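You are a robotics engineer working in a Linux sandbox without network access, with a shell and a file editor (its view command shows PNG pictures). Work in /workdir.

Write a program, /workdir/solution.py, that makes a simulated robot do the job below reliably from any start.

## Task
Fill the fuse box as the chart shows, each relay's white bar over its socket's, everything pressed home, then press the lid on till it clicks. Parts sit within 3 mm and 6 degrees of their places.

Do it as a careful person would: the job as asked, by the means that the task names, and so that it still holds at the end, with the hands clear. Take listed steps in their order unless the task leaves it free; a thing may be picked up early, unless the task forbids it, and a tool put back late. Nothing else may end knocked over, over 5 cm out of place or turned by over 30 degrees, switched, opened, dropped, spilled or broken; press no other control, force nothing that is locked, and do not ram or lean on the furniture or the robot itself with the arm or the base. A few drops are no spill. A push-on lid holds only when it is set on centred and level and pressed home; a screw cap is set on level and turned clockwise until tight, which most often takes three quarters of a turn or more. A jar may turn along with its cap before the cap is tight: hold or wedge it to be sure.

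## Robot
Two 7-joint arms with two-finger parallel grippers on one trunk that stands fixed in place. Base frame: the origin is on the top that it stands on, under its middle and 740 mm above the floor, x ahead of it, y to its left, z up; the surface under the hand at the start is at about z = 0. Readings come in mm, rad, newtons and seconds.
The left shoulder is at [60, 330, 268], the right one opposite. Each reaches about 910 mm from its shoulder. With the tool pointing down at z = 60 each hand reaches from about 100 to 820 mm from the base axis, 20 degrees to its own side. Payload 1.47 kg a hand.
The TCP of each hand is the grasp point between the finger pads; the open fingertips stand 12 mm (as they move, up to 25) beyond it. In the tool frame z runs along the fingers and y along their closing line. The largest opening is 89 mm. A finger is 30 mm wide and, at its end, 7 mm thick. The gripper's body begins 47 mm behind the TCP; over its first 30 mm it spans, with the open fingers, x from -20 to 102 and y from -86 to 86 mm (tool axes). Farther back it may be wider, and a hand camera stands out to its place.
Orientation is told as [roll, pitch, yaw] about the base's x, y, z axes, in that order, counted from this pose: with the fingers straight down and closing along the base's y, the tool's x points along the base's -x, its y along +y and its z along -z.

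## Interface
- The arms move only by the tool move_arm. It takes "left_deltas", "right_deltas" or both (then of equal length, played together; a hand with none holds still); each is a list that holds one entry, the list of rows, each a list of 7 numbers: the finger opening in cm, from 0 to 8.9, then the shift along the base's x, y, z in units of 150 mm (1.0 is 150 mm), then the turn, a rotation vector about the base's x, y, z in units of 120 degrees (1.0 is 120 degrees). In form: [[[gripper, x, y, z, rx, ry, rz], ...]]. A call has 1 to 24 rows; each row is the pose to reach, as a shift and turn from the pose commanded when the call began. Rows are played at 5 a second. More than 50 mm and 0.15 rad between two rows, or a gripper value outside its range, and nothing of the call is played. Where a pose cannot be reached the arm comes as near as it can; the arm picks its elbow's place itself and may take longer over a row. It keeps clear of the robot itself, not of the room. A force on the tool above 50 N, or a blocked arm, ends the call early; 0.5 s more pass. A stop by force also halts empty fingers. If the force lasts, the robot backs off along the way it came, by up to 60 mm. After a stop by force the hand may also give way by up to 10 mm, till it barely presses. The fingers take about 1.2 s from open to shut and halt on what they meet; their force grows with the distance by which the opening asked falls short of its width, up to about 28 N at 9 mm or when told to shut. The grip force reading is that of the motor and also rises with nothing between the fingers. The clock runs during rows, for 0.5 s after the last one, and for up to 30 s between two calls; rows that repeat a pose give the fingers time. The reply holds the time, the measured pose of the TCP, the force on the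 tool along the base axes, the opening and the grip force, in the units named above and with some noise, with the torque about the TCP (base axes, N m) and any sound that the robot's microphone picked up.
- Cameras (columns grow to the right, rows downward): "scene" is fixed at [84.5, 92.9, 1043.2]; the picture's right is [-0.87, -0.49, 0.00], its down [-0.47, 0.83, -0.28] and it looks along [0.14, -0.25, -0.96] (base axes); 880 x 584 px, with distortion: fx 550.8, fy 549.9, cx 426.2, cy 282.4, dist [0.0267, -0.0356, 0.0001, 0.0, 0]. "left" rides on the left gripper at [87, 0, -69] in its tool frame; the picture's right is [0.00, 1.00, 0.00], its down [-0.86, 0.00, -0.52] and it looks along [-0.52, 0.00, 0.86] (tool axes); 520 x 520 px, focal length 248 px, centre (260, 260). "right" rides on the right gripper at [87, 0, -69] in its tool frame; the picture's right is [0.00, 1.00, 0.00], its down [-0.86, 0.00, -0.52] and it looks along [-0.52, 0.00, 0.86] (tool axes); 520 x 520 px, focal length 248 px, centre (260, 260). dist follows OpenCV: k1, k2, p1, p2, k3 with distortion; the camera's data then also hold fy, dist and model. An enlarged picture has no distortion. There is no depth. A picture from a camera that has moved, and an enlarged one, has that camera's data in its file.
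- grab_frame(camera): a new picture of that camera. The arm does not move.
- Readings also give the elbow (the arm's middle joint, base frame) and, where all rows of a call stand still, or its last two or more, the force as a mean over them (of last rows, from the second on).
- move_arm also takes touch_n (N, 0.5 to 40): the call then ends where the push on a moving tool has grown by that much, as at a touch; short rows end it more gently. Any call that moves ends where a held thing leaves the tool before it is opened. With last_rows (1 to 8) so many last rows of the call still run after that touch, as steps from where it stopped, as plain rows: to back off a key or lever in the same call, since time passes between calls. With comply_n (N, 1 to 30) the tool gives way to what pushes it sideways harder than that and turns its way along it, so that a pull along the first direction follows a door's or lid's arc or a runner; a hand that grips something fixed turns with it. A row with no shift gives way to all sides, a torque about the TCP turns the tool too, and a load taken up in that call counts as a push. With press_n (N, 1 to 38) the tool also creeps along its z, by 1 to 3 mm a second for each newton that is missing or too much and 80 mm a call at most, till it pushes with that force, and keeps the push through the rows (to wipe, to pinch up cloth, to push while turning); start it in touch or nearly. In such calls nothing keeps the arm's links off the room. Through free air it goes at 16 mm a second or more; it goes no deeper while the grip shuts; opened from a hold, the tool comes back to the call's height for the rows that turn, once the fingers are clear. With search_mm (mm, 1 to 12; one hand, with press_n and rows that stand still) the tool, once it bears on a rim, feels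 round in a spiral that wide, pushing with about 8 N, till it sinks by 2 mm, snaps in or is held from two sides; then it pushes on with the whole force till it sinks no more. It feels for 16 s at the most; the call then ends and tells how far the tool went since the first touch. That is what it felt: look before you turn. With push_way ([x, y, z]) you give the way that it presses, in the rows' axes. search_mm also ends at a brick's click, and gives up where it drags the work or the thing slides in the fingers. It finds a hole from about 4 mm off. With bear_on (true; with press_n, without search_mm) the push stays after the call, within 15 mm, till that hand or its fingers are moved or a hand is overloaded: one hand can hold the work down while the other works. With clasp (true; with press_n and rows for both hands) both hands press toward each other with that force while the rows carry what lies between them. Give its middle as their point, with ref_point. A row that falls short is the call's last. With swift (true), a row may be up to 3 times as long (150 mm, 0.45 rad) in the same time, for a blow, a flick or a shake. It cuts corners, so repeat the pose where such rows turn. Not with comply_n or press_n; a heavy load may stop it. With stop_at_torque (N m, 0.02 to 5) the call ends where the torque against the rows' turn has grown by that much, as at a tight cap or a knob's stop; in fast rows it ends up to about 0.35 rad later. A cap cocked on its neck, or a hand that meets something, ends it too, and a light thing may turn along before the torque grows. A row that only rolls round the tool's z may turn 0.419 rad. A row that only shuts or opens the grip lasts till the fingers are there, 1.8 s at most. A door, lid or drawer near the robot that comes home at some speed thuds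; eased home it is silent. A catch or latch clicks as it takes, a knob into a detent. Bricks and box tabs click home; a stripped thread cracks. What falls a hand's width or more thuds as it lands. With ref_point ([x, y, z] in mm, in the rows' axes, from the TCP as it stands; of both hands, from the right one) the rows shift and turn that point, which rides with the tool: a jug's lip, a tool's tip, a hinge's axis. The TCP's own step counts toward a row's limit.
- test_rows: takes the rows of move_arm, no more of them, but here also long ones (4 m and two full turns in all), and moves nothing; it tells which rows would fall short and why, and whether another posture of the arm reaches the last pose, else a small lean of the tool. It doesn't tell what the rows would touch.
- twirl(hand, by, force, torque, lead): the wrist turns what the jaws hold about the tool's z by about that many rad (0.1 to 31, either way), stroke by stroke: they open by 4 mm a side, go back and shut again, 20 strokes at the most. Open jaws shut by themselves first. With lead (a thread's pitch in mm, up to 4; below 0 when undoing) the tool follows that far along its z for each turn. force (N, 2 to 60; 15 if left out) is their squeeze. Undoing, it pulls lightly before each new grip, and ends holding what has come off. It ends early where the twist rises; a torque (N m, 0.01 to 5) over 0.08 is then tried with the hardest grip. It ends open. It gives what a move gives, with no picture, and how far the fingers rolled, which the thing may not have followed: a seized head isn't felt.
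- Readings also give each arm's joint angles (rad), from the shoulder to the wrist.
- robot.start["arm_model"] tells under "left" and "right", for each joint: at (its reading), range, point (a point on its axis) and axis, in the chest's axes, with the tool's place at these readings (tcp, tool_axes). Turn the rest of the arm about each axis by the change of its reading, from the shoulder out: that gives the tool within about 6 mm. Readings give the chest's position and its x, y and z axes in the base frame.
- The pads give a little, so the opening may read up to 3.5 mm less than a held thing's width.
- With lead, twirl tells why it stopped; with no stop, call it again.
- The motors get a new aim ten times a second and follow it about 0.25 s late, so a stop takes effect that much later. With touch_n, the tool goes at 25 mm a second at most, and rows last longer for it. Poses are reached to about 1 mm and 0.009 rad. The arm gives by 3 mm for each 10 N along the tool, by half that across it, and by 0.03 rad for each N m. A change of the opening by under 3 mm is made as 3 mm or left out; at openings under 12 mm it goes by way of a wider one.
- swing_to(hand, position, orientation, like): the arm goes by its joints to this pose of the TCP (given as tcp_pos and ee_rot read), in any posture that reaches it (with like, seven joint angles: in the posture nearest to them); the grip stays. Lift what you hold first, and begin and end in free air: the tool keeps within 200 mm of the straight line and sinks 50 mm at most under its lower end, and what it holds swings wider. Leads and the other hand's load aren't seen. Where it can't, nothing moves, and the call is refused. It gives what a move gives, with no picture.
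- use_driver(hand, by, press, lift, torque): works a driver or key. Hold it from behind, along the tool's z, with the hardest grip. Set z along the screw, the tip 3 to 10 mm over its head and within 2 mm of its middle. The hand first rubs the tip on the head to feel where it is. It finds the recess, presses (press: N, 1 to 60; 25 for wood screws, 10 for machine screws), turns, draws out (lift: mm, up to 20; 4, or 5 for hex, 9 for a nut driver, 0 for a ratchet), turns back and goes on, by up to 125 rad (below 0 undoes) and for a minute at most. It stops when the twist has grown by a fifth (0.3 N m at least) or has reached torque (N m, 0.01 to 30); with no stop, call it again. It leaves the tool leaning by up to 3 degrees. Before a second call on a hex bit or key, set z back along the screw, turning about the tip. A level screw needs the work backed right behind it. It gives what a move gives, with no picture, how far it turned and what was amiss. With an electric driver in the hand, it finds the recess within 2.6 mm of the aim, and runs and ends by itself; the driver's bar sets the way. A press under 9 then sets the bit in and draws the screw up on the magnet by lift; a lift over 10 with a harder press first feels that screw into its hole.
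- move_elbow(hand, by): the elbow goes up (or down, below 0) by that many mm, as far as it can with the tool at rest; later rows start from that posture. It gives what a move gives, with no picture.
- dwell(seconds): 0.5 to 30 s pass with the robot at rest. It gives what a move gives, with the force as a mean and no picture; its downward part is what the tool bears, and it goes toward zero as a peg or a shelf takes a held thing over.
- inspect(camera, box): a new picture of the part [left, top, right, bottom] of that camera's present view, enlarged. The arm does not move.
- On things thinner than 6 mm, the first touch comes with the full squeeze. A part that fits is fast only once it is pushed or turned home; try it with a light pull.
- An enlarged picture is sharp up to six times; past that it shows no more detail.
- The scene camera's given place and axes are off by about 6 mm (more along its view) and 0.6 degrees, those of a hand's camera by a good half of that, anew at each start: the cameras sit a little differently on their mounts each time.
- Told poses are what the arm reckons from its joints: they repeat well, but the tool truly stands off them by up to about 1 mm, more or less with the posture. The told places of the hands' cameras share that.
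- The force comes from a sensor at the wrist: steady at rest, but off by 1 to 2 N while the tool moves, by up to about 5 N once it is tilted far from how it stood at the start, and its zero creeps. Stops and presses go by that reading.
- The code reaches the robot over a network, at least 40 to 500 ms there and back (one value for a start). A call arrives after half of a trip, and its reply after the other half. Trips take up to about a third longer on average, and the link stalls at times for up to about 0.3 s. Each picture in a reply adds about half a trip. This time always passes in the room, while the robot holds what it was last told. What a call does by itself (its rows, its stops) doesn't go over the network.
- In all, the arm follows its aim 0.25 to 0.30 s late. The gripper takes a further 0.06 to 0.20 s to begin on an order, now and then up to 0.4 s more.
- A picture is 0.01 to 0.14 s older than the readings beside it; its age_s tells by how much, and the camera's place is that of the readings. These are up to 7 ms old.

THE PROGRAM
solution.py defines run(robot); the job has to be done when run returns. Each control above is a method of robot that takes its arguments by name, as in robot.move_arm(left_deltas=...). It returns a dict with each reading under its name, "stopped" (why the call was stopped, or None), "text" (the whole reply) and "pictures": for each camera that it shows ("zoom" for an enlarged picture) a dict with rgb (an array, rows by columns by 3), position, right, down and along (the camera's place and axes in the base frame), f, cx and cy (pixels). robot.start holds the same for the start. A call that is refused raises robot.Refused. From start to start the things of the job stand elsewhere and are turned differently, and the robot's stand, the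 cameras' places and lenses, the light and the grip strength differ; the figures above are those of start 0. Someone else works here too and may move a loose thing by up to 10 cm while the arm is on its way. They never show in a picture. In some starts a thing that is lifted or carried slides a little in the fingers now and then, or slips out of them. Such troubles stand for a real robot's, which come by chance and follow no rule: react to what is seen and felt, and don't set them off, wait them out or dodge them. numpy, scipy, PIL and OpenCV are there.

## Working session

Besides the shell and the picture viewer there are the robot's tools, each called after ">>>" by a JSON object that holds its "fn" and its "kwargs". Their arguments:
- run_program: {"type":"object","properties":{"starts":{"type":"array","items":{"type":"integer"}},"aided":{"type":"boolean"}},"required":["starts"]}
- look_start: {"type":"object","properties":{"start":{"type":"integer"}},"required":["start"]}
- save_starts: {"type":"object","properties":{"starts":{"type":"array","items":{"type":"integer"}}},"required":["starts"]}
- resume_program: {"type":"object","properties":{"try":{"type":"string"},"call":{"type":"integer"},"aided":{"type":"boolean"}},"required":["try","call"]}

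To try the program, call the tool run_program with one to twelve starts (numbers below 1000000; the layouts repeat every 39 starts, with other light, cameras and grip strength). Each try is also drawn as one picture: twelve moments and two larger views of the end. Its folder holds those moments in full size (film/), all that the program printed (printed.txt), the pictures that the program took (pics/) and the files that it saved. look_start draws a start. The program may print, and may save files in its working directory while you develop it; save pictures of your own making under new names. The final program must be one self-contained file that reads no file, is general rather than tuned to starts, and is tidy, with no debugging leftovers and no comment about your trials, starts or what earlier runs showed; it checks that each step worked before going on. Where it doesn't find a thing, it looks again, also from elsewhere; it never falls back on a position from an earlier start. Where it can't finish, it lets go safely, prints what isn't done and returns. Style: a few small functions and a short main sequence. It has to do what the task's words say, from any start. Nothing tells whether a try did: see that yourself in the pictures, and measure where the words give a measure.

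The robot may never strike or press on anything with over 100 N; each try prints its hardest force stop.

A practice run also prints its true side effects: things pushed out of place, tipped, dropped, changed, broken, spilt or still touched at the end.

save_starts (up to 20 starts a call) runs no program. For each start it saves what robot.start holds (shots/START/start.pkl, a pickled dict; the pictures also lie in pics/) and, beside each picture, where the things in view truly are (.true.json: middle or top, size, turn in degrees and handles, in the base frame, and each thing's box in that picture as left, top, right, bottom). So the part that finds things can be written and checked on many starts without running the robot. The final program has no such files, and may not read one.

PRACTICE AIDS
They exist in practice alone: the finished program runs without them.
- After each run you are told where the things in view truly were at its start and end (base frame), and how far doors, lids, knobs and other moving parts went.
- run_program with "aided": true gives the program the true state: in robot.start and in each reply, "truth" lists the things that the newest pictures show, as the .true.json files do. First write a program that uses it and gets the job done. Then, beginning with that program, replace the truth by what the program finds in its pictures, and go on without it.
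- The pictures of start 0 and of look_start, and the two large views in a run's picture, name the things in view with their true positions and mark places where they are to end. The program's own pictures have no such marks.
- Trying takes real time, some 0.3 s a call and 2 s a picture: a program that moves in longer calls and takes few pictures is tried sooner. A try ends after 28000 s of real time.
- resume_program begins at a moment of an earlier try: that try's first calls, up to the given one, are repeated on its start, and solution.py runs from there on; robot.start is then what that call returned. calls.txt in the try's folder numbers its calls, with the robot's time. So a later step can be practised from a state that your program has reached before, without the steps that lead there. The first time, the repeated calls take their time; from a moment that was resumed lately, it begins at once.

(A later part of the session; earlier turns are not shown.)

```bash
cd /workdir && cat src/b_sight.py; cat src/x_dev.py
```

```text
# ------------------------------------------------------------------ sight

class View:
    """One picture of a hand's camera."""

    def __init__(self, picture, hand, covers):
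        self.rgb, self.hand, self.covers = np.float32(picture["rgb"]), hand, covers
        axes = Rotation.from_matrix(np.array([picture[k] for k in ("right", "down", "along")]).T)
        self.told = pose(picture["position"], axes.as_matrix())
        self.focal, self.centre = picture["f"], np.array([picture["cx"], picture["cy"]]) - 0.5

    @property
    def eye(self):
        return self.told @ self.hand.mount

    @property
    def ahead(self):
        """The point of the bench in the middle of the picture."""
        return self.on_level(self.centre[None], 0)[0]

    def pixels(self, points):
        local = place(inv(self.eye), points)
        return self.focal * local[..., :2] / np.maximum(local[..., 2:], 1) + self.centre

    def rays(self, pixels):
        return np.c_[(pixels - self.centre) / self.focal, np.ones(len(pixels))] @ self.eye[:3, :3].T

    def on_level(self, pixels, height):
        """Where the pixels' rays meet a level plane."""
        rays, origin = self.rays(pixels), self.eye[:3, 3]
        return origin + rays * (height - origin[2]) / np.minimum(rays[:, 2:], -1e-3)

    def grain(self, point):
        """The size of a pixel at a point."""
        return max(place(inv(self.eye), point)[2], 1) / self.focal

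    def sample(self, image, points):
        """The image's values at a table of points; zero outside the picture."""
        pixels = np.float32(self.pixels(points))
        return np.concatenate([cv2.remap(image, part, None, cv2.INTER_LINEAR)
                               for part in np.array_split(pixels, len(pixels) // 30000 + 1)])

    def shows(self, points, things=()):
        pixels = self.pixels(points)
        seen = ((pixels > 3) & (pixels < len(self.rgb) - 4)).all(1)
        for thing in (*self.covers, *things):
            seen[seen] = ~thing.hides(points[seen], self.eye[:3, 3])
        return seen

    def edges(self, thing, others, spacing):
        """Points on the visible edges of a thing, no closer in the picture than spacing, and the edges' ways."""
        points, ways = place(thing.frame, thing.shape.points), thing.shape.ways @ thing.frame[:3, :3].T
        seen = np.flatnonzero(self.shows(points, (thing, *others)))
        cells = np.int32(self.pixels(points[seen]) * self.grain(thing.frame[:3, 3]) / spacing)
        seen = seen[np.unique(cells @ (1, 4096), return_index=True)[1]]
        return place(thing.frame, thing.shape.outline(seen, place(inv(thing.frame), self.eye[:3, 3]))), ways[seen]

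    def faces(self, thing, others=()):
        """The visible points of a thing's skin and the area that each takes in the picture."""
        points = place(thing.frame, thing.shape.skin)
        areas = thing.shape.patches @ thing.frame[:3, :3].T @ unit(self.eye[:3, 3] - thing.frame[:3, 3])
        seen = (areas > 0) & self.shows(points, others)
        return points[seen], areas[seen]

    def bench_mask(self, things=()):
        """Per pixel, whether the bench top shows there, past the robot and the things."""
        steps = np.arange(2, 520, 5)
        seen = self.shows(self.on_level(grid(steps, steps, 0)[:, 1::-1], 0), things)
        return seen.reshape(104, 104).repeat(5, 0).repeat(5, 1)


def find_edges(view, thing, reach, others=()):
    """For each visible edge point: the point, the way across the edge, and the
    distance to and contrast of the best picture edge within reach."""
    points, ways = view.edges(thing, others, 1)
    across = unit(np.cross(points - view.eye[:3, 3], ways))
    if not len(points):
        return points, across, np.zeros(0), np.zeros(0)
    grain = view.grain(thing.frame[:3, 3])
    step = max(reach / 10, 0.8 * grain)
    shifts = step * np.arange(-int(reach / step) - 2, int(reach / step) + 3)
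    image = cv2.GaussianBlur(np.sqrt(view.rgb + 8), (0, 0), 0.8 * step / grain)
    lines = points[:, None] + shifts[:, None] * across[:, None]
    profile = sum(view.sample(image, lines + along * ways[:, None]) for along in (-1.5 * step, 0, 1.5 * step)) / 3
    slope = np.linalg.norm(profile[:, 2:] - profile[:, :-2], axis=2)
    before, peak, after = slope[:, :-2], slope[:, 1:-1], slope[:, 2:]
    merit = np.minimum(peak, 1.5) * ((peak >= before) & (peak > after)) * np.exp(-(shifts[2:-2] / reach) ** 2)
    best = np.arange(len(points)), merit.argmax(1)
    fraction = 0.5 * (before - after)[best] / np.minimum((before - 2 * peak + after)[best], -1e-6)
    return points, across, shifts[2:-2][best[1]] + step * np.clip(fraction, -1, 1), peak[best] * (merit[best] > 0)


FREE = np.array([20, 20, 20, 0.3, 0.3, 0.3])
LEVEL = np.array([20, 20, 0.01, 1e-4, 1e-4, 0.3])
LEANING = np.array([20, 20, 2, 0.3, 0.3, 0.3])


def fit(thing, views, reaches, doubt=LEVEL, others=()):
    """Shift and turn a thing till its edges lie on those in the pictures.
    Doubt says how far each of its six coordinates may be off."""
    first = thing.frame
    for reach in reaches:
        points, across, misses, contrast = map(np.concatenate, zip(*(find_edges(v, thing, reach, others) for v in views)))
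        rows = np.c_[across, np.cross(points - thing.frame[:3, 3], across)]
        weights, spent, step = np.clip(contrast / 0.5 - 0.3, 0, 1), offset(first, thing.frame), np.zeros(6)
        for tolerance in reach * np.array([0.6, 0.4, 0.25, 0.15, 0.15]):
            trust = weights / (1 + ((misses - rows @ step) / tolerance) ** 2) ** 2 / (tolerance + 0.5) ** 2
            step = np.linalg.solve(rows.T * trust @ rows + np.diag(doubt ** -2.0), rows.T * trust @ misses - spent / doubt ** 2)
        thing.frame = moved(thing.frame, step)
    return thing


def match(shape, frames, view, reach, others=(), fill=None, cell=0.8):
    """Slide each frame across the view, by up to reach, to where the shape's edges meet most
    picture edges and its faces cover most of a fill map. Returns the things so placed, the best first."""
    scale, count = view.grain(frames[0][:3, 3]) / cell, int(reach / cell)
    image, fill = (cv2.resize(full, None, fx=scale, fy=scale, interpolation=cv2.INTER_AREA)
                   for full in (np.sqrt(view.rgb + 8), 0 * view.rgb[..., 0] if fill is None else fill))
    across, down = (cv2.Sobel(cv2.GaussianBlur(image, (0, 0), 0.6), -1, *order, scale=0.25) for order in ((1, 0), (0, 1)))
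    slopes = np.array([np.linalg.norm(np.cos(a) * across + np.sin(a) * down, axis=2) for a in np.arange(12) * np.pi / 12])
    crests = np.clip((slopes - 1.5 * np.roll(slopes, 6, 0) - 0.12) / 0.35, 0, 1)
    maps = [(crest + cv2.dilate(crest, np.ones((3, 3)))) / 2 - 0.4 for crest in crests] + [fill]
    maps = np.pad(np.float32(maps), ((0, 0), (count, count + 1), (count, count + 1)), constant_values=-0.2)
    windows = np.lib.stride_tricks.sliding_window_view(maps, (2 * count + 1,) * 2, (1, 2))
    results = []
    for frame in frames:
        thing = Thing(shape, frame)
        (points, ways), (skin, areas) = view.edges(thing, others, 2), view.faces(thing, others)
        along = view.pixels(points + ways) - view.pixels(points)
        layers = np.r_[np.round(np.arctan2(along[:, 0], -along[:, 1]) * 12 / np.pi) % 12, np.full(len(skin), 12)]
        x, y = np.int32((view.pixels(np.vstack([points, skin])) + 0.5) * scale).T
        scores = np.tensordot(np.float32(np.r_[np.ones(len(points)), areas / 25]), windows[np.int32(layers), y, x], 1)
        row, column = np.unravel_index(scores.argmax(), scores.shape)
        thing.frame = pose(view.eye[:3, :2] @ (column - count, row - count) * cell) @ frame
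        results.append((scores.max(), thing))
    return [thing for _, thing in sorted(results, key=lambda result: -result[0])]


def calibrate(hand, box, views):
    """Work out how the camera sits on a hand from its views of the box; returns the box's frame."""
    corners, sightings = np.vstack([RELAY_SOCKETS, FUSE_SOCKETS]), []
    for view in views:
        frames = [pose(depth * view.eye[:3, 2]) @ box.frame @ turn(Z, yaw) for depth in range(-12, 13, 4) for yaw in (-1.5, 0, 1.5)]
        tries = [fit(lead, [view], (3, 2, 1.2, 1), FREE) for lead in match(BOX, frames, view, 16, cell=1.2)[:4]]
        hits = [edge_hits(thing, [view], 0.6).mean() for thing in tries]
        if max(hits) > 0.6:
            sightings.append((view, view.pixels(place(tries[np.argmax(hits)].frame, corners))))
    if len(sightings) < 2:
        raise Setback(f"the {hand.name} camera gets no two clear views of the box")

    def misses(guess):
        hand.mount = moved(np.eye(4), guess[:6] * [1, 1, 1, 0.002, 0.002, 0.002])
        frame = moved(box.frame, [*guess[6:8], 0, 0, 0, guess[8] / 100])
        return frame, np.r_[np.ravel([v.pixels(place(frame, corners)) - p for v, p in sightings]), guess[:6] / 4]

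    return misses(least_squares(lambda guess: misses(guess)[1], np.zeros(9)).x)[0]


def edge_hits(thing, views, tolerance, others=()):
    """Per visible edge point, how well a picture edge bears it out (0 to 1)."""
    found = [find_edges(view, thing, 2 * tolerance, others) for view in views]
    return np.concatenate([np.clip(contrast / 0.4 - 0.3, 0, 1) * np.exp(-(miss / tolerance) ** 2)
                           for _, _, miss, contrast in found] + [[0]])


def ring(half_x, half_y, z):
    return np.vstack([grid(np.linspace(-half_x, half_x, 5), [-half_y, half_y], z),
                      grid([-half_x, half_x], np.linspace(-half_y, half_y, 7)[1:-1], z)])


def brightness(rgb):
    return np.log(rgb.max(2) + 10)


def warmth(rgb):
    return np.log((rgb[..., 0] + 10) / (rgb[..., 2] + 10))


def roughness(rgb):
    slopes = np.linalg.norm(np.gradient(cv2.GaussianBlur(brightness(rgb), (0, 0), 1)), axis=0)
    return 8 * cv2.GaussianBlur(np.minimum(cv2.dilate(slopes, np.ones((5, 5))), 0.05), (0, 0), 1.5)


# Per large thing: a picture feature, points where it is high, points where it
# is low, how the thing stands, and the turns to try.
PATTERNS = {
    BOX: (brightness,
          np.vstack([RELAY_SOCKETS + d for d in grid([-9, 9], [-9, 9], 0)] + [FUSE_SOCKETS + 9 * d for d in (X, -X)]
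                    + [ring(85, 130, 0)]),
          np.vstack([grid(4, np.arange(-90, 91, 15), 38), grid([25, 45], [-50, 0, 50], 42), ring(58, 103, 24),
                     grid(-27, np.arange(-67.5, 68, 27), 42)]), np.eye(4), range(0, 360, 6)),
    HOLDER: (warmth, np.vstack([ring(48, 95, 20), grid(0, np.arange(-60, 61, 30), 20)]), ring(76, 123, 10),
             np.eye(4), range(0, 180, 9)),
    LID: (roughness, np.vstack([ring(62, 106, 58), grid([-40, 40], np.arange(-40, 41, 16), 58)]),
          np.vstack([grid(np.arange(-44, 45, 22), [-88, -68, 68, 88], 58), ring(92, 136, 30)[::2]]), np.eye(4), range(0, 180, 6)),
    CHART: (brightness, np.vstack([ring(137, 200, 0), FUSE_TILES + 20 * X, FUSE_TILES - 20 * X, RELAY_TILES + 28 * X]),
            np.vstack([FUSE_TILES[1:] + (s, 26, 0) for s in (-20, 20)] + [grid(-4, np.arange(-160, 161, 40), 0),
                      grid([-90, -50, 20, 60], [-183, 183], 0), grid([20, 60], [-92, 0, 92], 0)]),
            CHART_SLOPE, range(-45, 46, 6)),
}


def locate(shape, views, others=(), doubt=LEVEL):
    """Search the bench for one of the large things; None if it isn't in view."""
    feature, high, low, stance, yaws = PATTERNS[shape]
    points = place(stance, np.vstack([high, low]))
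    signs = np.r_[np.ones(len(high)), -np.ones(len(low))]
    spots = grid(np.arange(60, 680, 10), np.arange(-720, 640, 10), 0)
    spots = spots[np.all([thing.distance(spots) > 30 for thing in others] + [spots[:, 0] > 0], 0)]
    leads = []
    for view in views:
        image = cv2.GaussianBlur(feature(view.rgb), (0, 0), 1.5) + 10
        image *= view.bench_mask(others)
        near = spots[view.shows(spots, others)]
        for yaw in yaws if len(near) else ():
            values = view.sample(image, near[:, None] + place(turn(Z, yaw), points))
            seen = values > 8
            values = (values - (values * seen).sum(1, keepdims=True) / (seen.sum(1, keepdims=True) + 1e-6)) * seen
            match = values @ signs / np.sqrt((values ** 2).sum(1) + 0.01 * len(signs))
            leads += [(match[k], pose(near[k]) @ turn(Z, yaw) @ stance) for k in np.argsort(-match)[:2]]
    starts = [pose(shift) @ frame for _, frame in sorted(leads, key=lambda lead: -lead[0])[:3]
              for shift in np.outer((0, 28, -28), frame[:3, 0] * (1, 1, 0))]
    tries = [fit(Thing(shape, frame), views, (18, 13, 9, 6, 4), doubt, others) for frame in starts]
    scored = [(edge_hits(thing, views, 3, others), thing) for thing in tries]
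    hits, best = max(scored, key=lambda entry: entry[0].sum() / (len(entry[0]) + 100), default=([0], None))
    return best if np.mean(hits) > 0.5 else None



# ---- development hooks (not part of the final program)
import warnings; warnings.simplefilter('ignore')
import time as _time, pickle as _pickle, traceback as _tb
np.set_printoptions(precision=1, suppress=True, linewidth=190)
_log = open('trace.txt', 'w'); _B = SimpleNamespace(b=None, n=0, calls=0, truth=[], views=[])
def T(*a): print(f"[{_B.calls} {_B.b.reading['clock']:.0f}s]", *a, file=_log, flush=True)
_print = print
def print(*a, **k):
    _print(*a, **k)
    if 'file' not in k: T('PRINT', *a)
def _ang(f): return np.degrees(Rotation.from_matrix(f[:3, :3]).as_euler('ZYX'))
_ask = Bench.ask
def ask(self, control, **a):
    _B.b = self; _B.calls += 1
    try: r = _ask(self, control, **a)
    except Setback as e:
        _B.calls -= 1; T('  refused', control, a.get('hand'), a.get('position') and np.array(a['position']), 'from', [h.tool[:3, 3] for h in self.hands], str(e)[-60:]); raise
    if r.get('truth'): _B.truth = r['truth']
    if r.get('pictures'): _B.n += 1
    if control == 'move_arm' and (len(a) > 1 or r['stopped'] or 'heard' in r['text']) and not ('left_deltas' in a and 'right_deltas' in a):
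        h = 'left' if 'left_deltas' in a else 'right'
        extra = [l for l in r['text'].split('\n') if not l.startswith(('left', 'right', 'clock', 'chest')) and 'stopped' not in l and 'stops so' not in l]
        T(' move', h, {k: v for k, v in a.items() if 'deltas' not in k and k != 'push_way'}, np.array(r[h + '_tcp_pos']), 'F', np.array(r[h + '_wrist_force']), 'open', r[h + '_opening'], (r['stopped'] or '').split('): ')[-1][:40], [e[-40:] for e in extra])
    elif r.get('stopped') or 'heard' in r['text']: T(' ', control, r['stopped'], [l for l in r['text'].split('\n') if 'heard' in l])
    return r
Bench.ask = ask
_look = Hand.look
def look(self, *a):
    v = _look(self, *a)
    if v: v.n = _B.calls; v.truth = _B.truth; _B.view = v
    return v
Hand.look = look
def _draw(v, things, tag, others=()):
    im = np.uint8(v.rgb[:, :, ::-1]).copy()
    for t in things:
        p = place(t.frame, t.shape.points); p = p[v.shows(p, (t, *others))]
        for x, y in v.pixels(p): cv2.circle(im, (int(x * 16), int(y * 16)), 14, (0, 0, 255), -1, cv2.LINE_AA, 4)
    cv2.putText(im, f'{v.n} {tag}', (4, 18), 0, 0.65, (0, 255, 255), 2); cv2.imwrite(f'o{v.n:04d}_{tag.split()[0]}.jpg', im, [1, 85])
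def _keep(v, **k):
    _pickle.dump(dict(rgb=np.uint8(v.rgb), told=v.told, focal=v.focal, centre=v.centre, mount=v.hand.mount, grey=v.hand.grey, truth=v.truth,
        tools=[h.tool for h in (v.hand, v.hand.other)], open=[v.hand.opening, v.hand.other.opening], **k), open(f'k{v.n:04d}.pkl', 'wb'))
def _err(shape, frame):
    c = place(frame, (0, 0, 4.45 if shape is FUSE else 6.65))
    t = min(_B.truth, key=lambda t: np.linalg.norm(t['centre'] - c), default=None)
    return f"vs {t['name']} {c - t['centre']} tilt {t.get('tilt')}" if t else ''
def _wrap(name, after):
    f = globals()[name]
    def g(*a, **k):
        t0 = _time.process_time(); r = f(*a, **k); after(r, _time.process_time() - t0, *a); return r
    globals()[name] = g
def _rec(p, dt, view, labels, colour, shapes, spot, supports, others):
    T('  recognise', title(p), middle(p), _ang(p.frame), f'merit {p.merit:.0f} {p.clarity:.2f} {dt:.1f}s', _err(p.shape, p.frame) if p.merit > 20 else '')
    _draw(view, [p], f'rec {colour} {p.merit:.0f} {p.clarity:.2f}', supports)
    if 20 < p.merit and p.clarity < 0.7: _keep(view, colour=colour, spot=spot, box=_B.b.box.frame, holder=_B.b.holder.frame)
_wrap('recognise', _rec)
_wrap('best_plan', lambda p, dt, *a: T('plan', title(p.part), p.kind, p.hand.name, p.tool[:3, 3], _ang(p.tool @ DOWN), f'{(p.path[-1] - p.tool)[:2, 3].round() if len(p.path) > 1 else str()} open {p.opening} w {p.width:.1f} cost {p.cost:.1f} {dt:.1f}s'))
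_wrap('calibrate', lambda f, dt, h, *a: T('calib', h.name, f[:3, 3], _ang(f), offset(np.eye(4), h.mount) * [1, 1, 1, 57, 57, 57]))
_wrap('read_chart', lambda s, dt, b: T('chart', [t.colour for t in s], b.chart.frame[:3, 3], 'lid', b.lid.frame[:2, 3]))
_wrap('find_lid', lambda r, dt, b: T('lid', b.lid.frame[:3, 3], _ang(b.lid.frame), f'{dt:.1f}s'))
_wrap('box_as_seen', lambda c, dt, b, h, p: T('  box corr', place(c, p) - p, _ang(c)))
_wrap('meeting', lambda r, dt, *a: T('  meeting', r[0][:3, 3], _ang(r[0] @ DOWN), _ang(r[1] @ DOWN), f'{dt:.1f}s'))
_fih = find_in_hand
def find_in_hand(hand, view):
    others = ()
    old = hand.held.frame; _keep(view, held=old, fuse=hand.held.shape is FUSE, own=hand is view.hand)
    try: return _fih(hand, view)
    finally:
        p = Thing(hand.held.shape, hand.tool @ hand.held.frame); judged(p, view, 0 * view.rgb[..., 0], others, 0.4)
        T('  in hand', hand.name, hand.held.frame[:3, 3], 'change', offset(old, hand.held.frame) * [1, 1, 1, 57, 57, 57], f'{p.clarity:.2f}', _err(p.shape, p.frame)); _draw(view, [p], f'held {p.clarity:.2f}')
_grip = Hand.grip
def grip(self, o):
    r = _grip(self, o)
    if o == 0 or r > o + 2: T(' grip', self.name, r, self.read('finger_force'), self.read('wrist_force'))
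    return r
Hand.grip = grip
_fit = fit
def fit(thing, views, reaches, doubt=LEVEL, others=()):
    old = thing.frame; r = _fit(thing, views, reaches, doubt, others)
    if thing.shape is LID and reaches[-1] < 2:
        T('  lid fit', r.frame[:3, 3], _ang(r.frame), 'change', offset(old, r.frame) * [1, 1, 1, 57, 57, 57], f'{edge_hits(r, views, 1.5).mean():.2f}', [(t['centre'], t['yaw']) for t in _B.truth if 'lid' in t['name']]); _draw(views[0], [r], 'lid'); _keep(views[0], lid=r.frame)
    return r
_run = run
def run(robot):
    t0 = _time.time()
    try: _run(robot)
    except Exception: print(_tb.format_exc()[-900:])
    print('real', round(_time.time() - t0), 'cpu', round(_time.process_time()))
```

```bash
cd /workdir && cat fn.sh off.py | head -70; sed -n 1,60p runs/032_start80/trace.txt | cut -c1-200
```

```text
trc () 
{ 
    awk -v a=$2 -v b=$3 '{n=substr($1,2)+0} n>=a && n<=b' runs/$1/trace.txt | cut -c1-${4:-200}
}
"""offline helpers"""
import pickle,sys,glob,time,types,numpy as np,cv2
np.set_printoptions(precision=2,suppress=True,linewidth=170)
def lib(*names):
    m=types.ModuleType('lib'); 
    for n in names: exec(compile(open(f'/workdir/src/{n}.py').read(),f'/workdir/src/{n}.py','exec'),m.__dict__)
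    return m
class FH:
    def __init__(s,name): s.name=name; s.mount=np.eye(4); s.grey=np.ones(3)
def mkview(L,e,hands):
    feet=L.robot_feet([(60,330,268),(60,-330,268)],0,3)
    v=L.View(e['pic'],hands[e['hand']],[L.Thing(L.gripper(round(float(e['open'][1]))),e['other']),feet])
    v.covers.append(L.Thing(L.gripper(round(float(e['open'][0]))),v.told@L.inv(L.CAMERA)))
    v.tag=e['tag']
    return v
def draw(L,v,things,size=520,others=(),col=(0,0,255)):
    im=cv2.resize(np.uint8(v.rgb[:,:,::-1]),(size,size),interpolation=cv2.INTER_CUBIC); s=size/len(v.rgb)
    for t in things:
        p=L.place(t.frame,t.shape.points); p=p[v.shows(p,(t,*others))]
        for x,y in (v.pixels(p)+.5)*s-.5: cv2.circle(im,(int(x*16),int(y*16)),12,col,-1,cv2.LINE_AA,4)
    cv2.putText(im,getattr(v,'tag',''),(4,14),0,0.5,(0,255,255),1)
    return im
def sheet(ims,cols,out='/workdir/v/a.jpg'):
    ims=list(ims)
    while len(ims)%cols: ims.append(ims[0]*0)
    cv2.imwrite(out,np.vstack([np.hstack(ims[i:i+cols]) for i in range(0,len(ims),cols)]),[1,92])

def load(L,f):
    d=pickle.load(open(f,'rb')); H={n:FH(n) for n in ('left','right')}
    for n in H: H[n].mount=d['mounts'][n]
    V=[mkview(L,e,H) for e in d['log']]
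    import tools; st=tools.start(0); A=[L.Arm(st['arm_model'][n],L.pose(st['chest position'])) for n in ('left','right')]
    for v,e in zip(V,d['log']):
        for k,n in enumerate(('left','right')):
            m=13 if n==e['hand'] else 21; v.covers.append(L.Balls(A[k].balls(e['q'][k][None])[0,:m],L.RADII[:m]+5))
    for v in V[:2]: v.hand.grey=np.median(v.rgb[v.bench_mask()],0)
    box=L.Thing(L.BOX,d['boxes']['left']); hol=L.fit(L.Thing(L.HOLDER,d['things']['holder']),[v for v in V if v.tag=='survey'],(8,5,3,2))
    lid=L.Thing(L.LID,d['things']['lid']); chart=L.Thing(L.CHART,d['things']['chart'])
    T=[t for t in d['truth'] if 'blade' in t['name'] or 'relay' in t['name']]
    return d,V,box,hol,lid,chart,T
def truthR(L,t): return L.turn(L.Z,t['yaw'])@L.turn(L.Y,t.get('tilt',0))
DATA=[f for f in sorted(glob.glob('/workdir/runs/008*/data.pkl')+glob.glob('/workdir/runs/011*/data.pkl')) if __import__('os').path.getsize(f)>1e6 and '008_start6' not in f]
cv2.setNumThreads(1)

def shapes_for(L,c): return [L.RELAY] if c=='black' else [L.FUSE,L.RELAY] if c in ('yellow','blue') else [L.FUSE]
def tcol(t): return {'lamp':'black','flasher':'yellow','horn':'blue'}.get(t['name'].split()[0],t['name'].split()[0])

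def kept(L,f):
    k=pickle.load(open(f,'rb')); h=FH('x'); h.mount=k['mount']; h.grey=k['grey']
    v=L.View.__new__(L.View); v.rgb=np.float32(k['rgb']); v.hand=h; v.told=k['told']; v.focal=k['focal']; v.centre=k['centre']
    v.covers=[L.Thing(L.gripper(round(k['open'][1])),k['tools'][1]),L.robot_feet([(60,330,268),(60,-330,268)],0,3),L.Thing(L.gripper(round(k['open'][0])),v.told@L.inv(L.CAMERA))]
    v.tag=f.split('/')[-2][:11].replace('start','')+' '+f[-8:-4]
    return k,v
def draw2(L,v,t,others=(),crop=None,size=520):
    im=cv2.resize(np.uint8(v.rgb[:,:,::-1]),(1040,1040),interpolation=cv2.INTER_CUBIC); p=(v.pixels(v.edges(t,others,1)[0])+.5)*2-.5
    for x,y in p: cv2.circle(im,(int(x*16),int(y*16)),20,(0,0,255),-1,cv2.LINE_AA,4)
    c=(p.max(0)+p.min(0))/2; r=int(np.ptp(p,axis=0).max()/2+25); im=cv2.getRectSubPix(im,(2*r,2*r),tuple(map(float,c))); im=cv2.resize(im,(size,size),interpolation=cv2.INTER_AREA)
    cv2.putText(im,getattr(v,'tag',''),(4,14),0,0.5,(0,255,255),1); return im
[13 26s] chart ['black', 'yellow', 'black', 'blue', 'yellow', 'red', 'green', 'blue', 'orange', 'green', 'white'] [ 546.  -173.2  133.5] lid [ 271.4 -501.6]
[20 47s] calib left [ 271.1 -140.6   -0. ] [ 0.3 -0.  -0. ] [ 1.8 -1.8 -4.8 -0.3  0.2  0. ]
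[29 68s] calib right [ 271.3 -140.8   -0. ] [ 0.2 -0.  -0. ] [ 2.1  0.2  1.1 -0.   0.  -0. ]
[33 73s]   recognise the blue relay [413.1 223.   24.4] [135.2  -0.    0. ] merit 167 0.85 3.6s vs horn relay [-0.9 -2.  -0.5] tilt 0
[34 73s]   recognise the green fuse [143.9  54.2   4.2] [126.  87.  -0.] merit 137 0.84 1.0s vs green blade fuse [-0.6 -1.8 -0.1] tilt 87
[35 73s]   recognise the yellow relay [334.6  -0.6  14. ] [ -87.1  -90.  -110. ] merit 156 0.72 3.9s vs flasher relay [-1.  -0.9 -0. ] tilt 90
[36 73s]   recognise the green fuse [184.1  36.8   4.2] [108.2  87.   -0. ] merit 125 0.81 1.1s vs green blade fuse [ 0.  -2.  -0.1] tilt 87
[37 73s]   recognise the red fuse [ 93.4 152.8   4.2] [47. 87.  0.] merit 137 0.80 1.0s vs red blade fuse [-0.7 -2.7 -0.1] tilt 87
[38 73s]   recognise the white fuse [118.8 209.3   4.2] [-16.5  87.    0. ] merit 124 0.82 1.0s vs white blade fuse [-0.1 -3.  -0.1] tilt 87
[39 73s]   recognise the black relay [337.5 262.1  24.4] [-90.1  -0.    0. ] merit 169 0.83 2.7s vs lamp relay [-1.5 -1.9 -0.5] tilt 0
[40 73s]   recognise the yellow fuse [370.9  71.3   4.2] [-172.7   87.    -0. ] merit 131 0.81 3.8s vs yellow blade fuse [-0.1 -0.9 -0.1] tilt 87
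[41 73s]   recognise the blue fuse [380.5 -89.9   4.2] [133.3  87.   -0. ] merit 132 0.82 4.1s vs blue blade fuse [-0.3 -1.3 -0.1] tilt 87
[42 73s]   recognise the black relay [ 386.5 -211.8   14. ] [108.3  -0.   90. ] merit 124 0.73 2.8s vs lamp relay [-0.1 -1.7 -0. ] tilt 90
[43 73s]   recognise the white fuse [ 163.7 -213.8    4.2] [38.2 87.  -0. ] merit 90 0.75 0.9s vs orange blade fuse [-0.  -1.6 -0.1] tilt 87
[44 73s]   recognise the black relay [ 364.9 -432.5   14. ] [36.8 90.   0. ] merit 40 0.22 12.5s vs fuse box lid [ 87.2  61.  -25. ] tilt 0
[45 73s]   recognise the black relay [ 342.4 -399.6   14. ] [-151.9  -90.     0. ] merit 38 0.29 14.6s vs fuse box lid [ 64.2  94.7 -25. ] tilt 0
[46 73s]   recognise the black relay [ 271.5 -417.    14. ] [-48.4 -90.    0. ] merit -6 0.24 2.8s 
[47 73s]   recognise the black relay [296.5  -2.   24.4] [90.  0.  0.] merit -28 0.34 2.9s 
[48 73s]   recognise the black relay [43.8  1.7 14. ] [-156.5  -90.     0. ] merit -6 0.29 2.6s 
[49 73s]   recognise the black relay [ 334.7 -197.    43.9] [-90.1   0.   90. ] merit 23 0.42 14.3s vs lamp relay [-40.4  15.   29.9] tilt 90
[50 73s]   recognise the black relay [   3.8 -303.5   24.4] [-86.6  -0.   -0. ] merit -7 0.23 2.2s 
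[51 73s]   recognise the black relay [306.7 -50.7  58.5] [89.9 -0.   0. ] merit -12 0.29 2.6s 
[52 73s]   recognise the black relay [587.8 224.8  17.2] [124.6  -9.1  83.2] merit 43 0.58 11.6s vs horn relay [168.9  -3.5  -2.5] tilt 0
[53 73s]   recognise the black relay [ 567.1 -447.5   19.5] [-10.9 -68.8  55.4] merit 38 0.46 10.4s vs fuse chart [  -1.  -268.4 -114.7] tilt 0
[57 194s]   recognise the black relay [ 27.1 514.7  14. ] [123.8  -0.  -90. ] merit -42 0.24 2.2s 
[58 194s]   recognise the black relay [439.4 514.4  21.7] [ 18.4  20.1 -58.7] merit 37 0.37 10.6s vs lamp relay [101.  245.2  -0.2] tilt 0
[59 194s]   recognise the black relay [ 73.5 510.   26.5] [ 90.  -26.1  -3.6] merit 56 0.43 11.2s vs white blade fuse [-39.2 298.6  17.2] tilt 87
[60 194s]   recognise the black relay [128.2 537.8  14. ] [ 90.4 -90.    0. ] merit -32 0.25 2.2s 
[61 194s]   recognise the black relay [350.2 504.5  24.5] [89.2 -0.   0. ] merit -45 0.21 2.3s 
[62 194s]   recognise the black relay [351.5 504.5  24.5] [88.8 -0.  -0. ] merit -41 0.22 2.1s 
[63 194s]   recognise the black relay [-16.2 532.   24.4] [-89.7  -0.   -0. ] merit -37 0.39 2.4s 
[64 194s]   recognise the black relay [154.7 537.9  14. ] [ 90.2 -90.    0. ] merit -56 0.28 2.3s 
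[65 194s]   recognise the black relay [270.6 -20.5  20.8] [-90.6 -90.    0. ] merit 25 0.39 12.8s vs flasher relay [-59.5 -28.4   6.8] tilt 90
[66 194s]   recognise the black relay [246.9 502.3  24.5] [-100.3    0.    -0. ] merit -70 0.13 2.4s 
[67 194s]   recognise the black relay [178.9 504.8  24.5] [96.4 -0.  -0. ] merit -49 0.18 2.3s 
[68 194s]   recognise the black relay [315.1 509.1  24.4] [99.3 -0.   0. ] merit -63 0.21 2.2s 
[69 194s]   recognise the black relay [40.3 31.7 14. ] [-146.2  -90.     0. ] merit -16 0.27 2.0s 
[70 194s]   recognise the black relay [249.9 508.4  14. ] [-9.4 90.   0. ] merit -76 0.16 2.6s 
[71 194s]   recognise the black relay [259.7 -20.   22.4] [-85.8 -90.    0. ] merit 2 0.32 2.5s 
[74 267s]   recognise the black relay [290.1 -46.7  58.5] [89.4  0.   0. ] merit -16 0.24 2.3s 
[75 267s]   recognise the black relay [285.4  -0.3  24.5] [91.4  0.   0. ] merit -33 0.31 2.4s 
[76 267s]   recognise the black relay [250.7 -36.1  44. ] [ -2.1 -90.    0. ] merit -11 0.30 2.3s 
[79 278s]   recognise the black relay [408.1 171.2  24.4] [122.7   0.   -0. ] merit -13 0.21 2.2s 
[82 285s]   recognise the black relay [358.  531.6  14. ] [ 90.9 -90.   -0.3] merit 11 0.40 2.3s 
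[83 285s]   recognise the black relay [327.9 522.8  24.5] [-90.3   0.    0. ] merit -56 0.22 2.7s 
[84 285s]   recognise the black relay [159.8 530.9  14. ] [-89.8  90.    0. ] merit 6 0.39 1.6s 
[85 285s]   recognise the black relay [-5.6 39.3 14. ] [  7.1   0.  -90. ] merit -3 0.21 2.5s 
[88 301s]   recognise the black relay [-37.4  87.6  14. ] [114.8  90.    0. ] merit -31 0.09 2.2s 
[89 301s]   recognise the black relay [324.1 504.7  22.3] [ 136.8   37.3 -147.3] merit 41 0.30 14.8s vs lamp relay [-14.9 245.1   7.2] tilt 0
[90 301s]   recognise the black relay [124.6 502.5  22.8] [-136.   -38.6   32.5] merit 24 0.21 14.7s vs white blade fuse [ 11.6 284.1  14.9] tilt 87
[91 301s]   recognise the black relay [283.  489.4  24.4] [-89.9  -0.    0. ] merit 11 0.27 2.7s 
[92 301s]   recognise the black relay [ 21.8 518.3  13. ] [  26.1    0.  -180. ] merit 5 0.19 2.6s 
[93 301s]   recognise the black relay [415.7 513.2  24.4] [145.3   0.   -0. ] merit 32 0.48 13.6s vs lamp relay [ 76.7 249.2  -0.5] tilt 0
[94 301s]   recognise the black relay [175.6 487.8  24.5] [-90.4   0.   -0. ] merit -14 0.29 3.0s 
[95 301s]   recognise the black relay [584.8 500.4  14. ] [ 76. -90.   0.] merit -27 0.23 2.7s 
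[99 368s]   recognise the black relay [302.4 -37.4  55.8] [   0.2    0.  -180. ] merit -8 0.33 2.5s 
[100 368s]   recognise the black relay [302.    4.7  32.6] [ -16.6    0.  -180. ] merit -33 0.36 2.9s 
[101 368s]   recognise the black relay [-7.9 50.2 24.4] [174.8  -0.   -0. ] merit -16 0.20 2.6s 
[102 368s]   recognise the black relay [222.5   1.9  14. ] [-180.    0.  -90.] merit -32 0.26 3.2s 
[103 368s]   recognise the black relay [ 367.6 -423.1   24.5] [33.  0.  0.] merit -2 0.13 3.0s 
```

```bash
cd /workdir && sed -n 1,229p src/a_shapes.py
```

```text
"""Fill the fuse box as its chart shows, then press the lid on.

Lengths are in mm, poses are 4 x 4 matrices in the base frame. Every thing is
a few blocks of known size; the same blocks serve to find it in the hand
cameras' pictures and to keep the arms clear of it.
"""
import contextlib
import functools
import itertools
from collections import Counter
from types import SimpleNamespace

import cv2
import numpy as np
from scipy.optimize import least_squares
from scipy.spatial.transform import Rotation

X, Y, Z = np.eye(3)


class Setback(Exception):
    """A step did not work out; the caller looks again and tries anew."""


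class NoWay(Setback):
    """An arm finds no way to where it is to go; it has not been stopped."""


# ------------------------------------------------------------------ poses

def pose(at=(0, 0, 0), axes=np.eye(3)):
    result = np.eye(4)
    result[:3, :3], result[:3, 3] = axes, at
    return result


def turn(axis, degrees):
    return pose(axes=Rotation.from_rotvec(np.radians(degrees) * np.asarray(axis)).as_matrix())


def place(frame, points):
    """Points given in a frame (or in a stack of frames), in its parent frame."""
    return np.asarray(points) @ np.swapaxes(frame[..., :3, :3], -1, -2) + (
        frame[:3, 3] if frame.ndim == 2 else frame[..., None, :3, 3])


def unit(vectors):
    return vectors / (np.linalg.norm(vectors, axis=-1, keepdims=True) + 1e-9)


def offset(old, new):
    """Shift and rotation vector that lead from one pose to another."""
    spin = Rotation.from_matrix(new[..., :3, :3] @ np.swapaxes(old[..., :3, :3], -1, -2))
    return np.concatenate([new[..., :3, 3] - old[..., :3, 3], spin.as_rotvec()], -1)


def moved(frame, step):
    """The pose after a shift and a rotation vector about its own origin."""
    step = np.asarray(step, float)
    result = np.broadcast_to(frame, np.broadcast_shapes(frame.shape, step.shape[:-1] + (4, 4))).copy()
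    result[..., :3, :3] = Rotation.from_rotvec(step[..., 3:]).as_matrix() @ frame[..., :3, :3]
    result[..., :3, 3] += step[..., :3]
    return result


def raised(frame, height):
    return pose(height * Z) @ frame


def backed(tool, distance):
    return tool @ pose(-distance * Z)


inv = np.linalg.inv
DOWN = turn(Y, 180)
CAMERA = pose((86.65, 0, -69.6)) @ turn(Y, -31.14) @ turn(Z, 90)


# ----------------------------------------------------------------- shapes

def block(x, y, half_x, half_y, bottom, top):
    return (x - half_x, y - half_y, bottom), (x + half_x, y + half_y, top)


def mark(x, y, half_x, half_y, z):
    return block(x, y, half_x, half_y, z, z)


def grid(x, y, z):
    return np.array(list(itertools.product(*map(np.atleast_1d, (x, y, z)))), float)


class Shape:
    """Blocks and flat marks on them, with points along all their edges; the first blocks may be rounded.
    The skin is points on the first block's faces, each with its patch (normal times area)."""

    def __init__(self, blocks, marks=(), spacing=4, radii=()):
        self.low, self.high = np.array(blocks, float).transpose(1, 0, 2)
        points, ways, bevels = [], [], []
        for (low, high), radius in itertools.zip_longest(np.array([*blocks, *marks], float), radii, fillvalue=0):
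            for axis in np.flatnonzero(high - low > 1):
                spans = [np.unique(ends) for ends in zip(low, high)]
                count = max(1, int((high - low)[axis] / spacing))
                spans[axis] = np.linspace(low[axis], high[axis], count + 2)[1:-1]
                points.append(grid(*spans))
                ways.append(np.tile(np.eye(3)[axis], (len(points[-1]), 1)))
                bevels.append(radius * np.sign(2 * points[-1] - low - high) * (1 - ways[-1]))
        self.points, self.ways, self.bevels = map(np.vstack, (points, ways, bevels))
        self.centre, half = (self.low[0] + self.high[0]) / 2, (self.high[0] - self.low[0]) / 2
        steps = grid(*[(-1, -0.78, -0.26, 0.26, 0.78, 1)] * 3)
        steps = steps[(np.abs(steps) == 1).sum(1) == 1]
        self.skin, self.patches = self.centre + half * steps, np.trunc(steps) * half.prod() / half / 4

    def outline(self, chosen, eye):
        """Where the chosen edge points show from an eye, given the rounding."""
        points, bevels = self.points[chosen], self.bevels[chosen]
        across = unit(np.cross(points - eye, self.ways[chosen])) * np.sign(bevels)
        grazed = np.abs(across.sum(1, keepdims=True)) > 1
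        return points + bevels * (np.where(grazed, np.abs(across), 0.5 ** 0.5) - 1)

    def distance(self, points, limit=100):
        """How far points lie outside the blocks, up to a limit; below zero inside."""
        least, flat = np.full(points.shape[:-1], float(limit)), points.reshape(-1, 3)
        near = ((self.low < flat.max(0) + limit) & (self.high > flat.min(0) - limit)).all(1)
        for low, high in zip(self.low[near], self.high[near]):
            out = np.maximum(low - points, points - high)
            least = np.minimum(least, np.linalg.norm(np.maximum(out, 0), axis=-1) + np.minimum(out.max(-1), 0))
        return least

    def hides(self, points, eye):
        ray = (eye - points)[:, None] + 1e-6
        a, b = (self.low + 0.15 - points[:, None]) / ray, (self.high - 0.15 - points[:, None]) / ray
        enter, leave = np.minimum(a, b).max(2), np.maximum(a, b).min(2)
        return ((leave > np.maximum(enter, 0)) & (leave < 1)).any(1)


class Thing:
    def __init__(self, shape, frame, colour=None):
        self.shape, self.frame, self.colour = shape, frame, colour

    def distance(self, points, limit=100):
        return self.shape.distance(place(inv(self.frame), points), limit)

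    def hides(self, points, eye):
        back = inv(self.frame)
        return self.shape.hides(place(back, points), place(back, eye))


class Balls:
    """Balls that stand for an arm's links."""

    def __init__(self, centres, radii):
        self.centres, self.radii = centres, radii

    def hides(self, points, eye):
        rays, ways = unit(points - eye), self.centres - eye
        along = rays @ ways.T
        return ((along > 0) & (along < np.linalg.norm(points - eye, axis=1)[:, None])
                & ((ways ** 2).sum(1) - along ** 2 < self.radii ** 2)).any(1)


SOCKET_TOP = 45.8
RELAY_SOCKETS = grid(35, [75, 25, -25, -75], SOCKET_TOP)
FUSE_SOCKETS = grid(-27, np.arange(81, -82, -27), SOCKET_TOP)
PINS = [(8.4, 0, 0.4, 3.15), (-8.5, 0, 3.15, 0.4), (0, 8.4, 3.15, 0.4), (0, -8.4, 3.15, 0.4)]
BLADES = [(0, 8.2, 0.4, 4.05), (0, -8.2, 0.4, 4.05)]

RELAY = Shape([block(0, 0, 14, 14, 0, 25.1)] + [block(*pin, -11.9, 0) for pin in PINS],
              [mark(10.2, 0, 1.8, 11.25, 25.6)], 1.5, [0.8])
FUSE = Shape([block(0, 0, 3.65, 14.45, 0, 21.1), block(0, 0, 4.5, 14.55, 17.5, 21.6)]
             + [block(*blade, -12.6, 0) for blade in BLADES], [], 1.5, [0.9, 0.8])
BOX = Shape([block(0, 0, 63.2, 107.2, 0, 22), block(0, 0, 58.5, 102.5, 21, 30)]
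            + [block(x, y, 16.05, 16.05, 29, z) for x, y, z in RELAY_SOCKETS]
            + [block(x, y, 17.05, 8.1, 29, z) for x, y, z in FUSE_SOCKETS],
            [mark(x + 13.65, y, 1.4, 11.05, z) for x, y, z in RELAY_SOCKETS]
            + [mark(x + a, y + b, p + 1.4, q + 1.4, z) for x, y, z in RELAY_SOCKETS for a, b, p, q in PINS]
            + [mark(x + b, y, q + 1.35, p + 1.45, z) for x, y, z in FUSE_SOCKETS for _, b, p, q in BLADES])
BOX_FITTINGS = Shape([block(0, 0, 12, 120.5, 0, 4), block(0, 0, 4, 117.5, 0, 7), block(74, -58, 12, 8.5, 3, 20)])
WIRES = Shape([block(97, -58, 11, 9.5, 0, 14)])
HOLDER = Shape([block(0, 0, 57.8, 104.7, 0, 20.2)])
LID_TOP, LID_SEAT = 58, 22
LID = Shape([block(0, 0, 62, 106, 0, LID_TOP), block(0, 0, 8, 33, LID_TOP, 78)], radii=[0, 3])

# The chart's own frame lies in its face: x up the slope, y to the left.
CHART_SLOPE = turn(Y, -62) @ pose(150 * X)
RELAY_TILES = grid(42, [138, 46, -46, -138], 0)
FUSE_TILES = grid(-49, 52.3 * np.arange(3, -4, -1), 0)
CHART = Shape([block(0, 0, 150, 210, -4, 0)],
              [mark(-16.5, 0, 107.5, 190, 0)] + [mark(x, y, 38, 37, 0) for x, y, _ in RELAY_TILES]
              + [mark(x + 28, y, 5.5, 30, 0) for x, y, _ in RELAY_TILES]
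              + [mark(x, y, 36.5, 13.5, 0) for x, y, _ in FUSE_TILES], 10)


def column(x, y, radius, bottom, top):
    """Blocks that fill an upright cylinder."""
    return [block(x, y, radius * np.cos(a), radius * np.sin(a), bottom, top) for a in np.linspace(0.2, 1.37, 7)]


def robot_feet(shoulders, berth, margin):
    """The camera post and the arms' bases, these with a berth around them and all with a margin."""
    blocks = column(0, 0, 51, 0, 45) + [block(0, 0, 34, 34, 0, 95), block(-19, 0, 90, 27, 94, 113),
                                        block(-15, 0, 35, 18, 113, 250), block(-75, 0, 55, 18, 250, 600)]
    for x, y, z in shoulders:
        blocks += column(x, y, 65, 0, 11) + column(x, y, 48, 0, z) + column(x, y, 48 + berth, 55, z - 40)
        blocks += [block(x - 65, y, 35, 22, 10, 55)]
    return Thing(Shape(np.array(blocks) + [[-margin], [margin]], spacing=500), np.eye(4))


def fingertip(opening):
    """How far the fingertips stand beyond the TCP."""
    return np.sqrt(54 ** 2 - (opening / 2 - 9) ** 2) - 28.7


@functools.cache
def gripper(opening):
    """Fingers, linkage, body and camera in the tool frame."""
    tip, blocks = fingertip(opening), []
    for side in (1, -1):
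        for half_x, inner, outer, bottom, top in (
                (15, 0, 6.3, tip - 40, tip), (8, 6, 12.6, tip - 40, tip - 9.5), (17, 2, 18, -50, tip - 39)):
            blocks.append(block(0, side * (opening + inner + outer) / 2, half_x, (outer - inner) / 2, bottom, top))
    blocks += [block(0, 0, 9, 51 + 0.42 * opening, -70 - 0.3 * opening, tip - 56),
               block(3, 0, 29, 50, -100, -47), block(0, 0, 38, 48, -165, -100),
               block(-44, 0, 13, 18, -121, -80), block(55, 0, 25, 5, -126, -88), block(95, 0, 19, 15, -100, -64)]
    return Shape(blocks, spacing=5)


# Where the chart may stand, as long as it has not been seen.
UNSEEN = Thing(Shape([block(700, 0, 200, 900, 0, 270)], spacing=900), np.eye(4))
```

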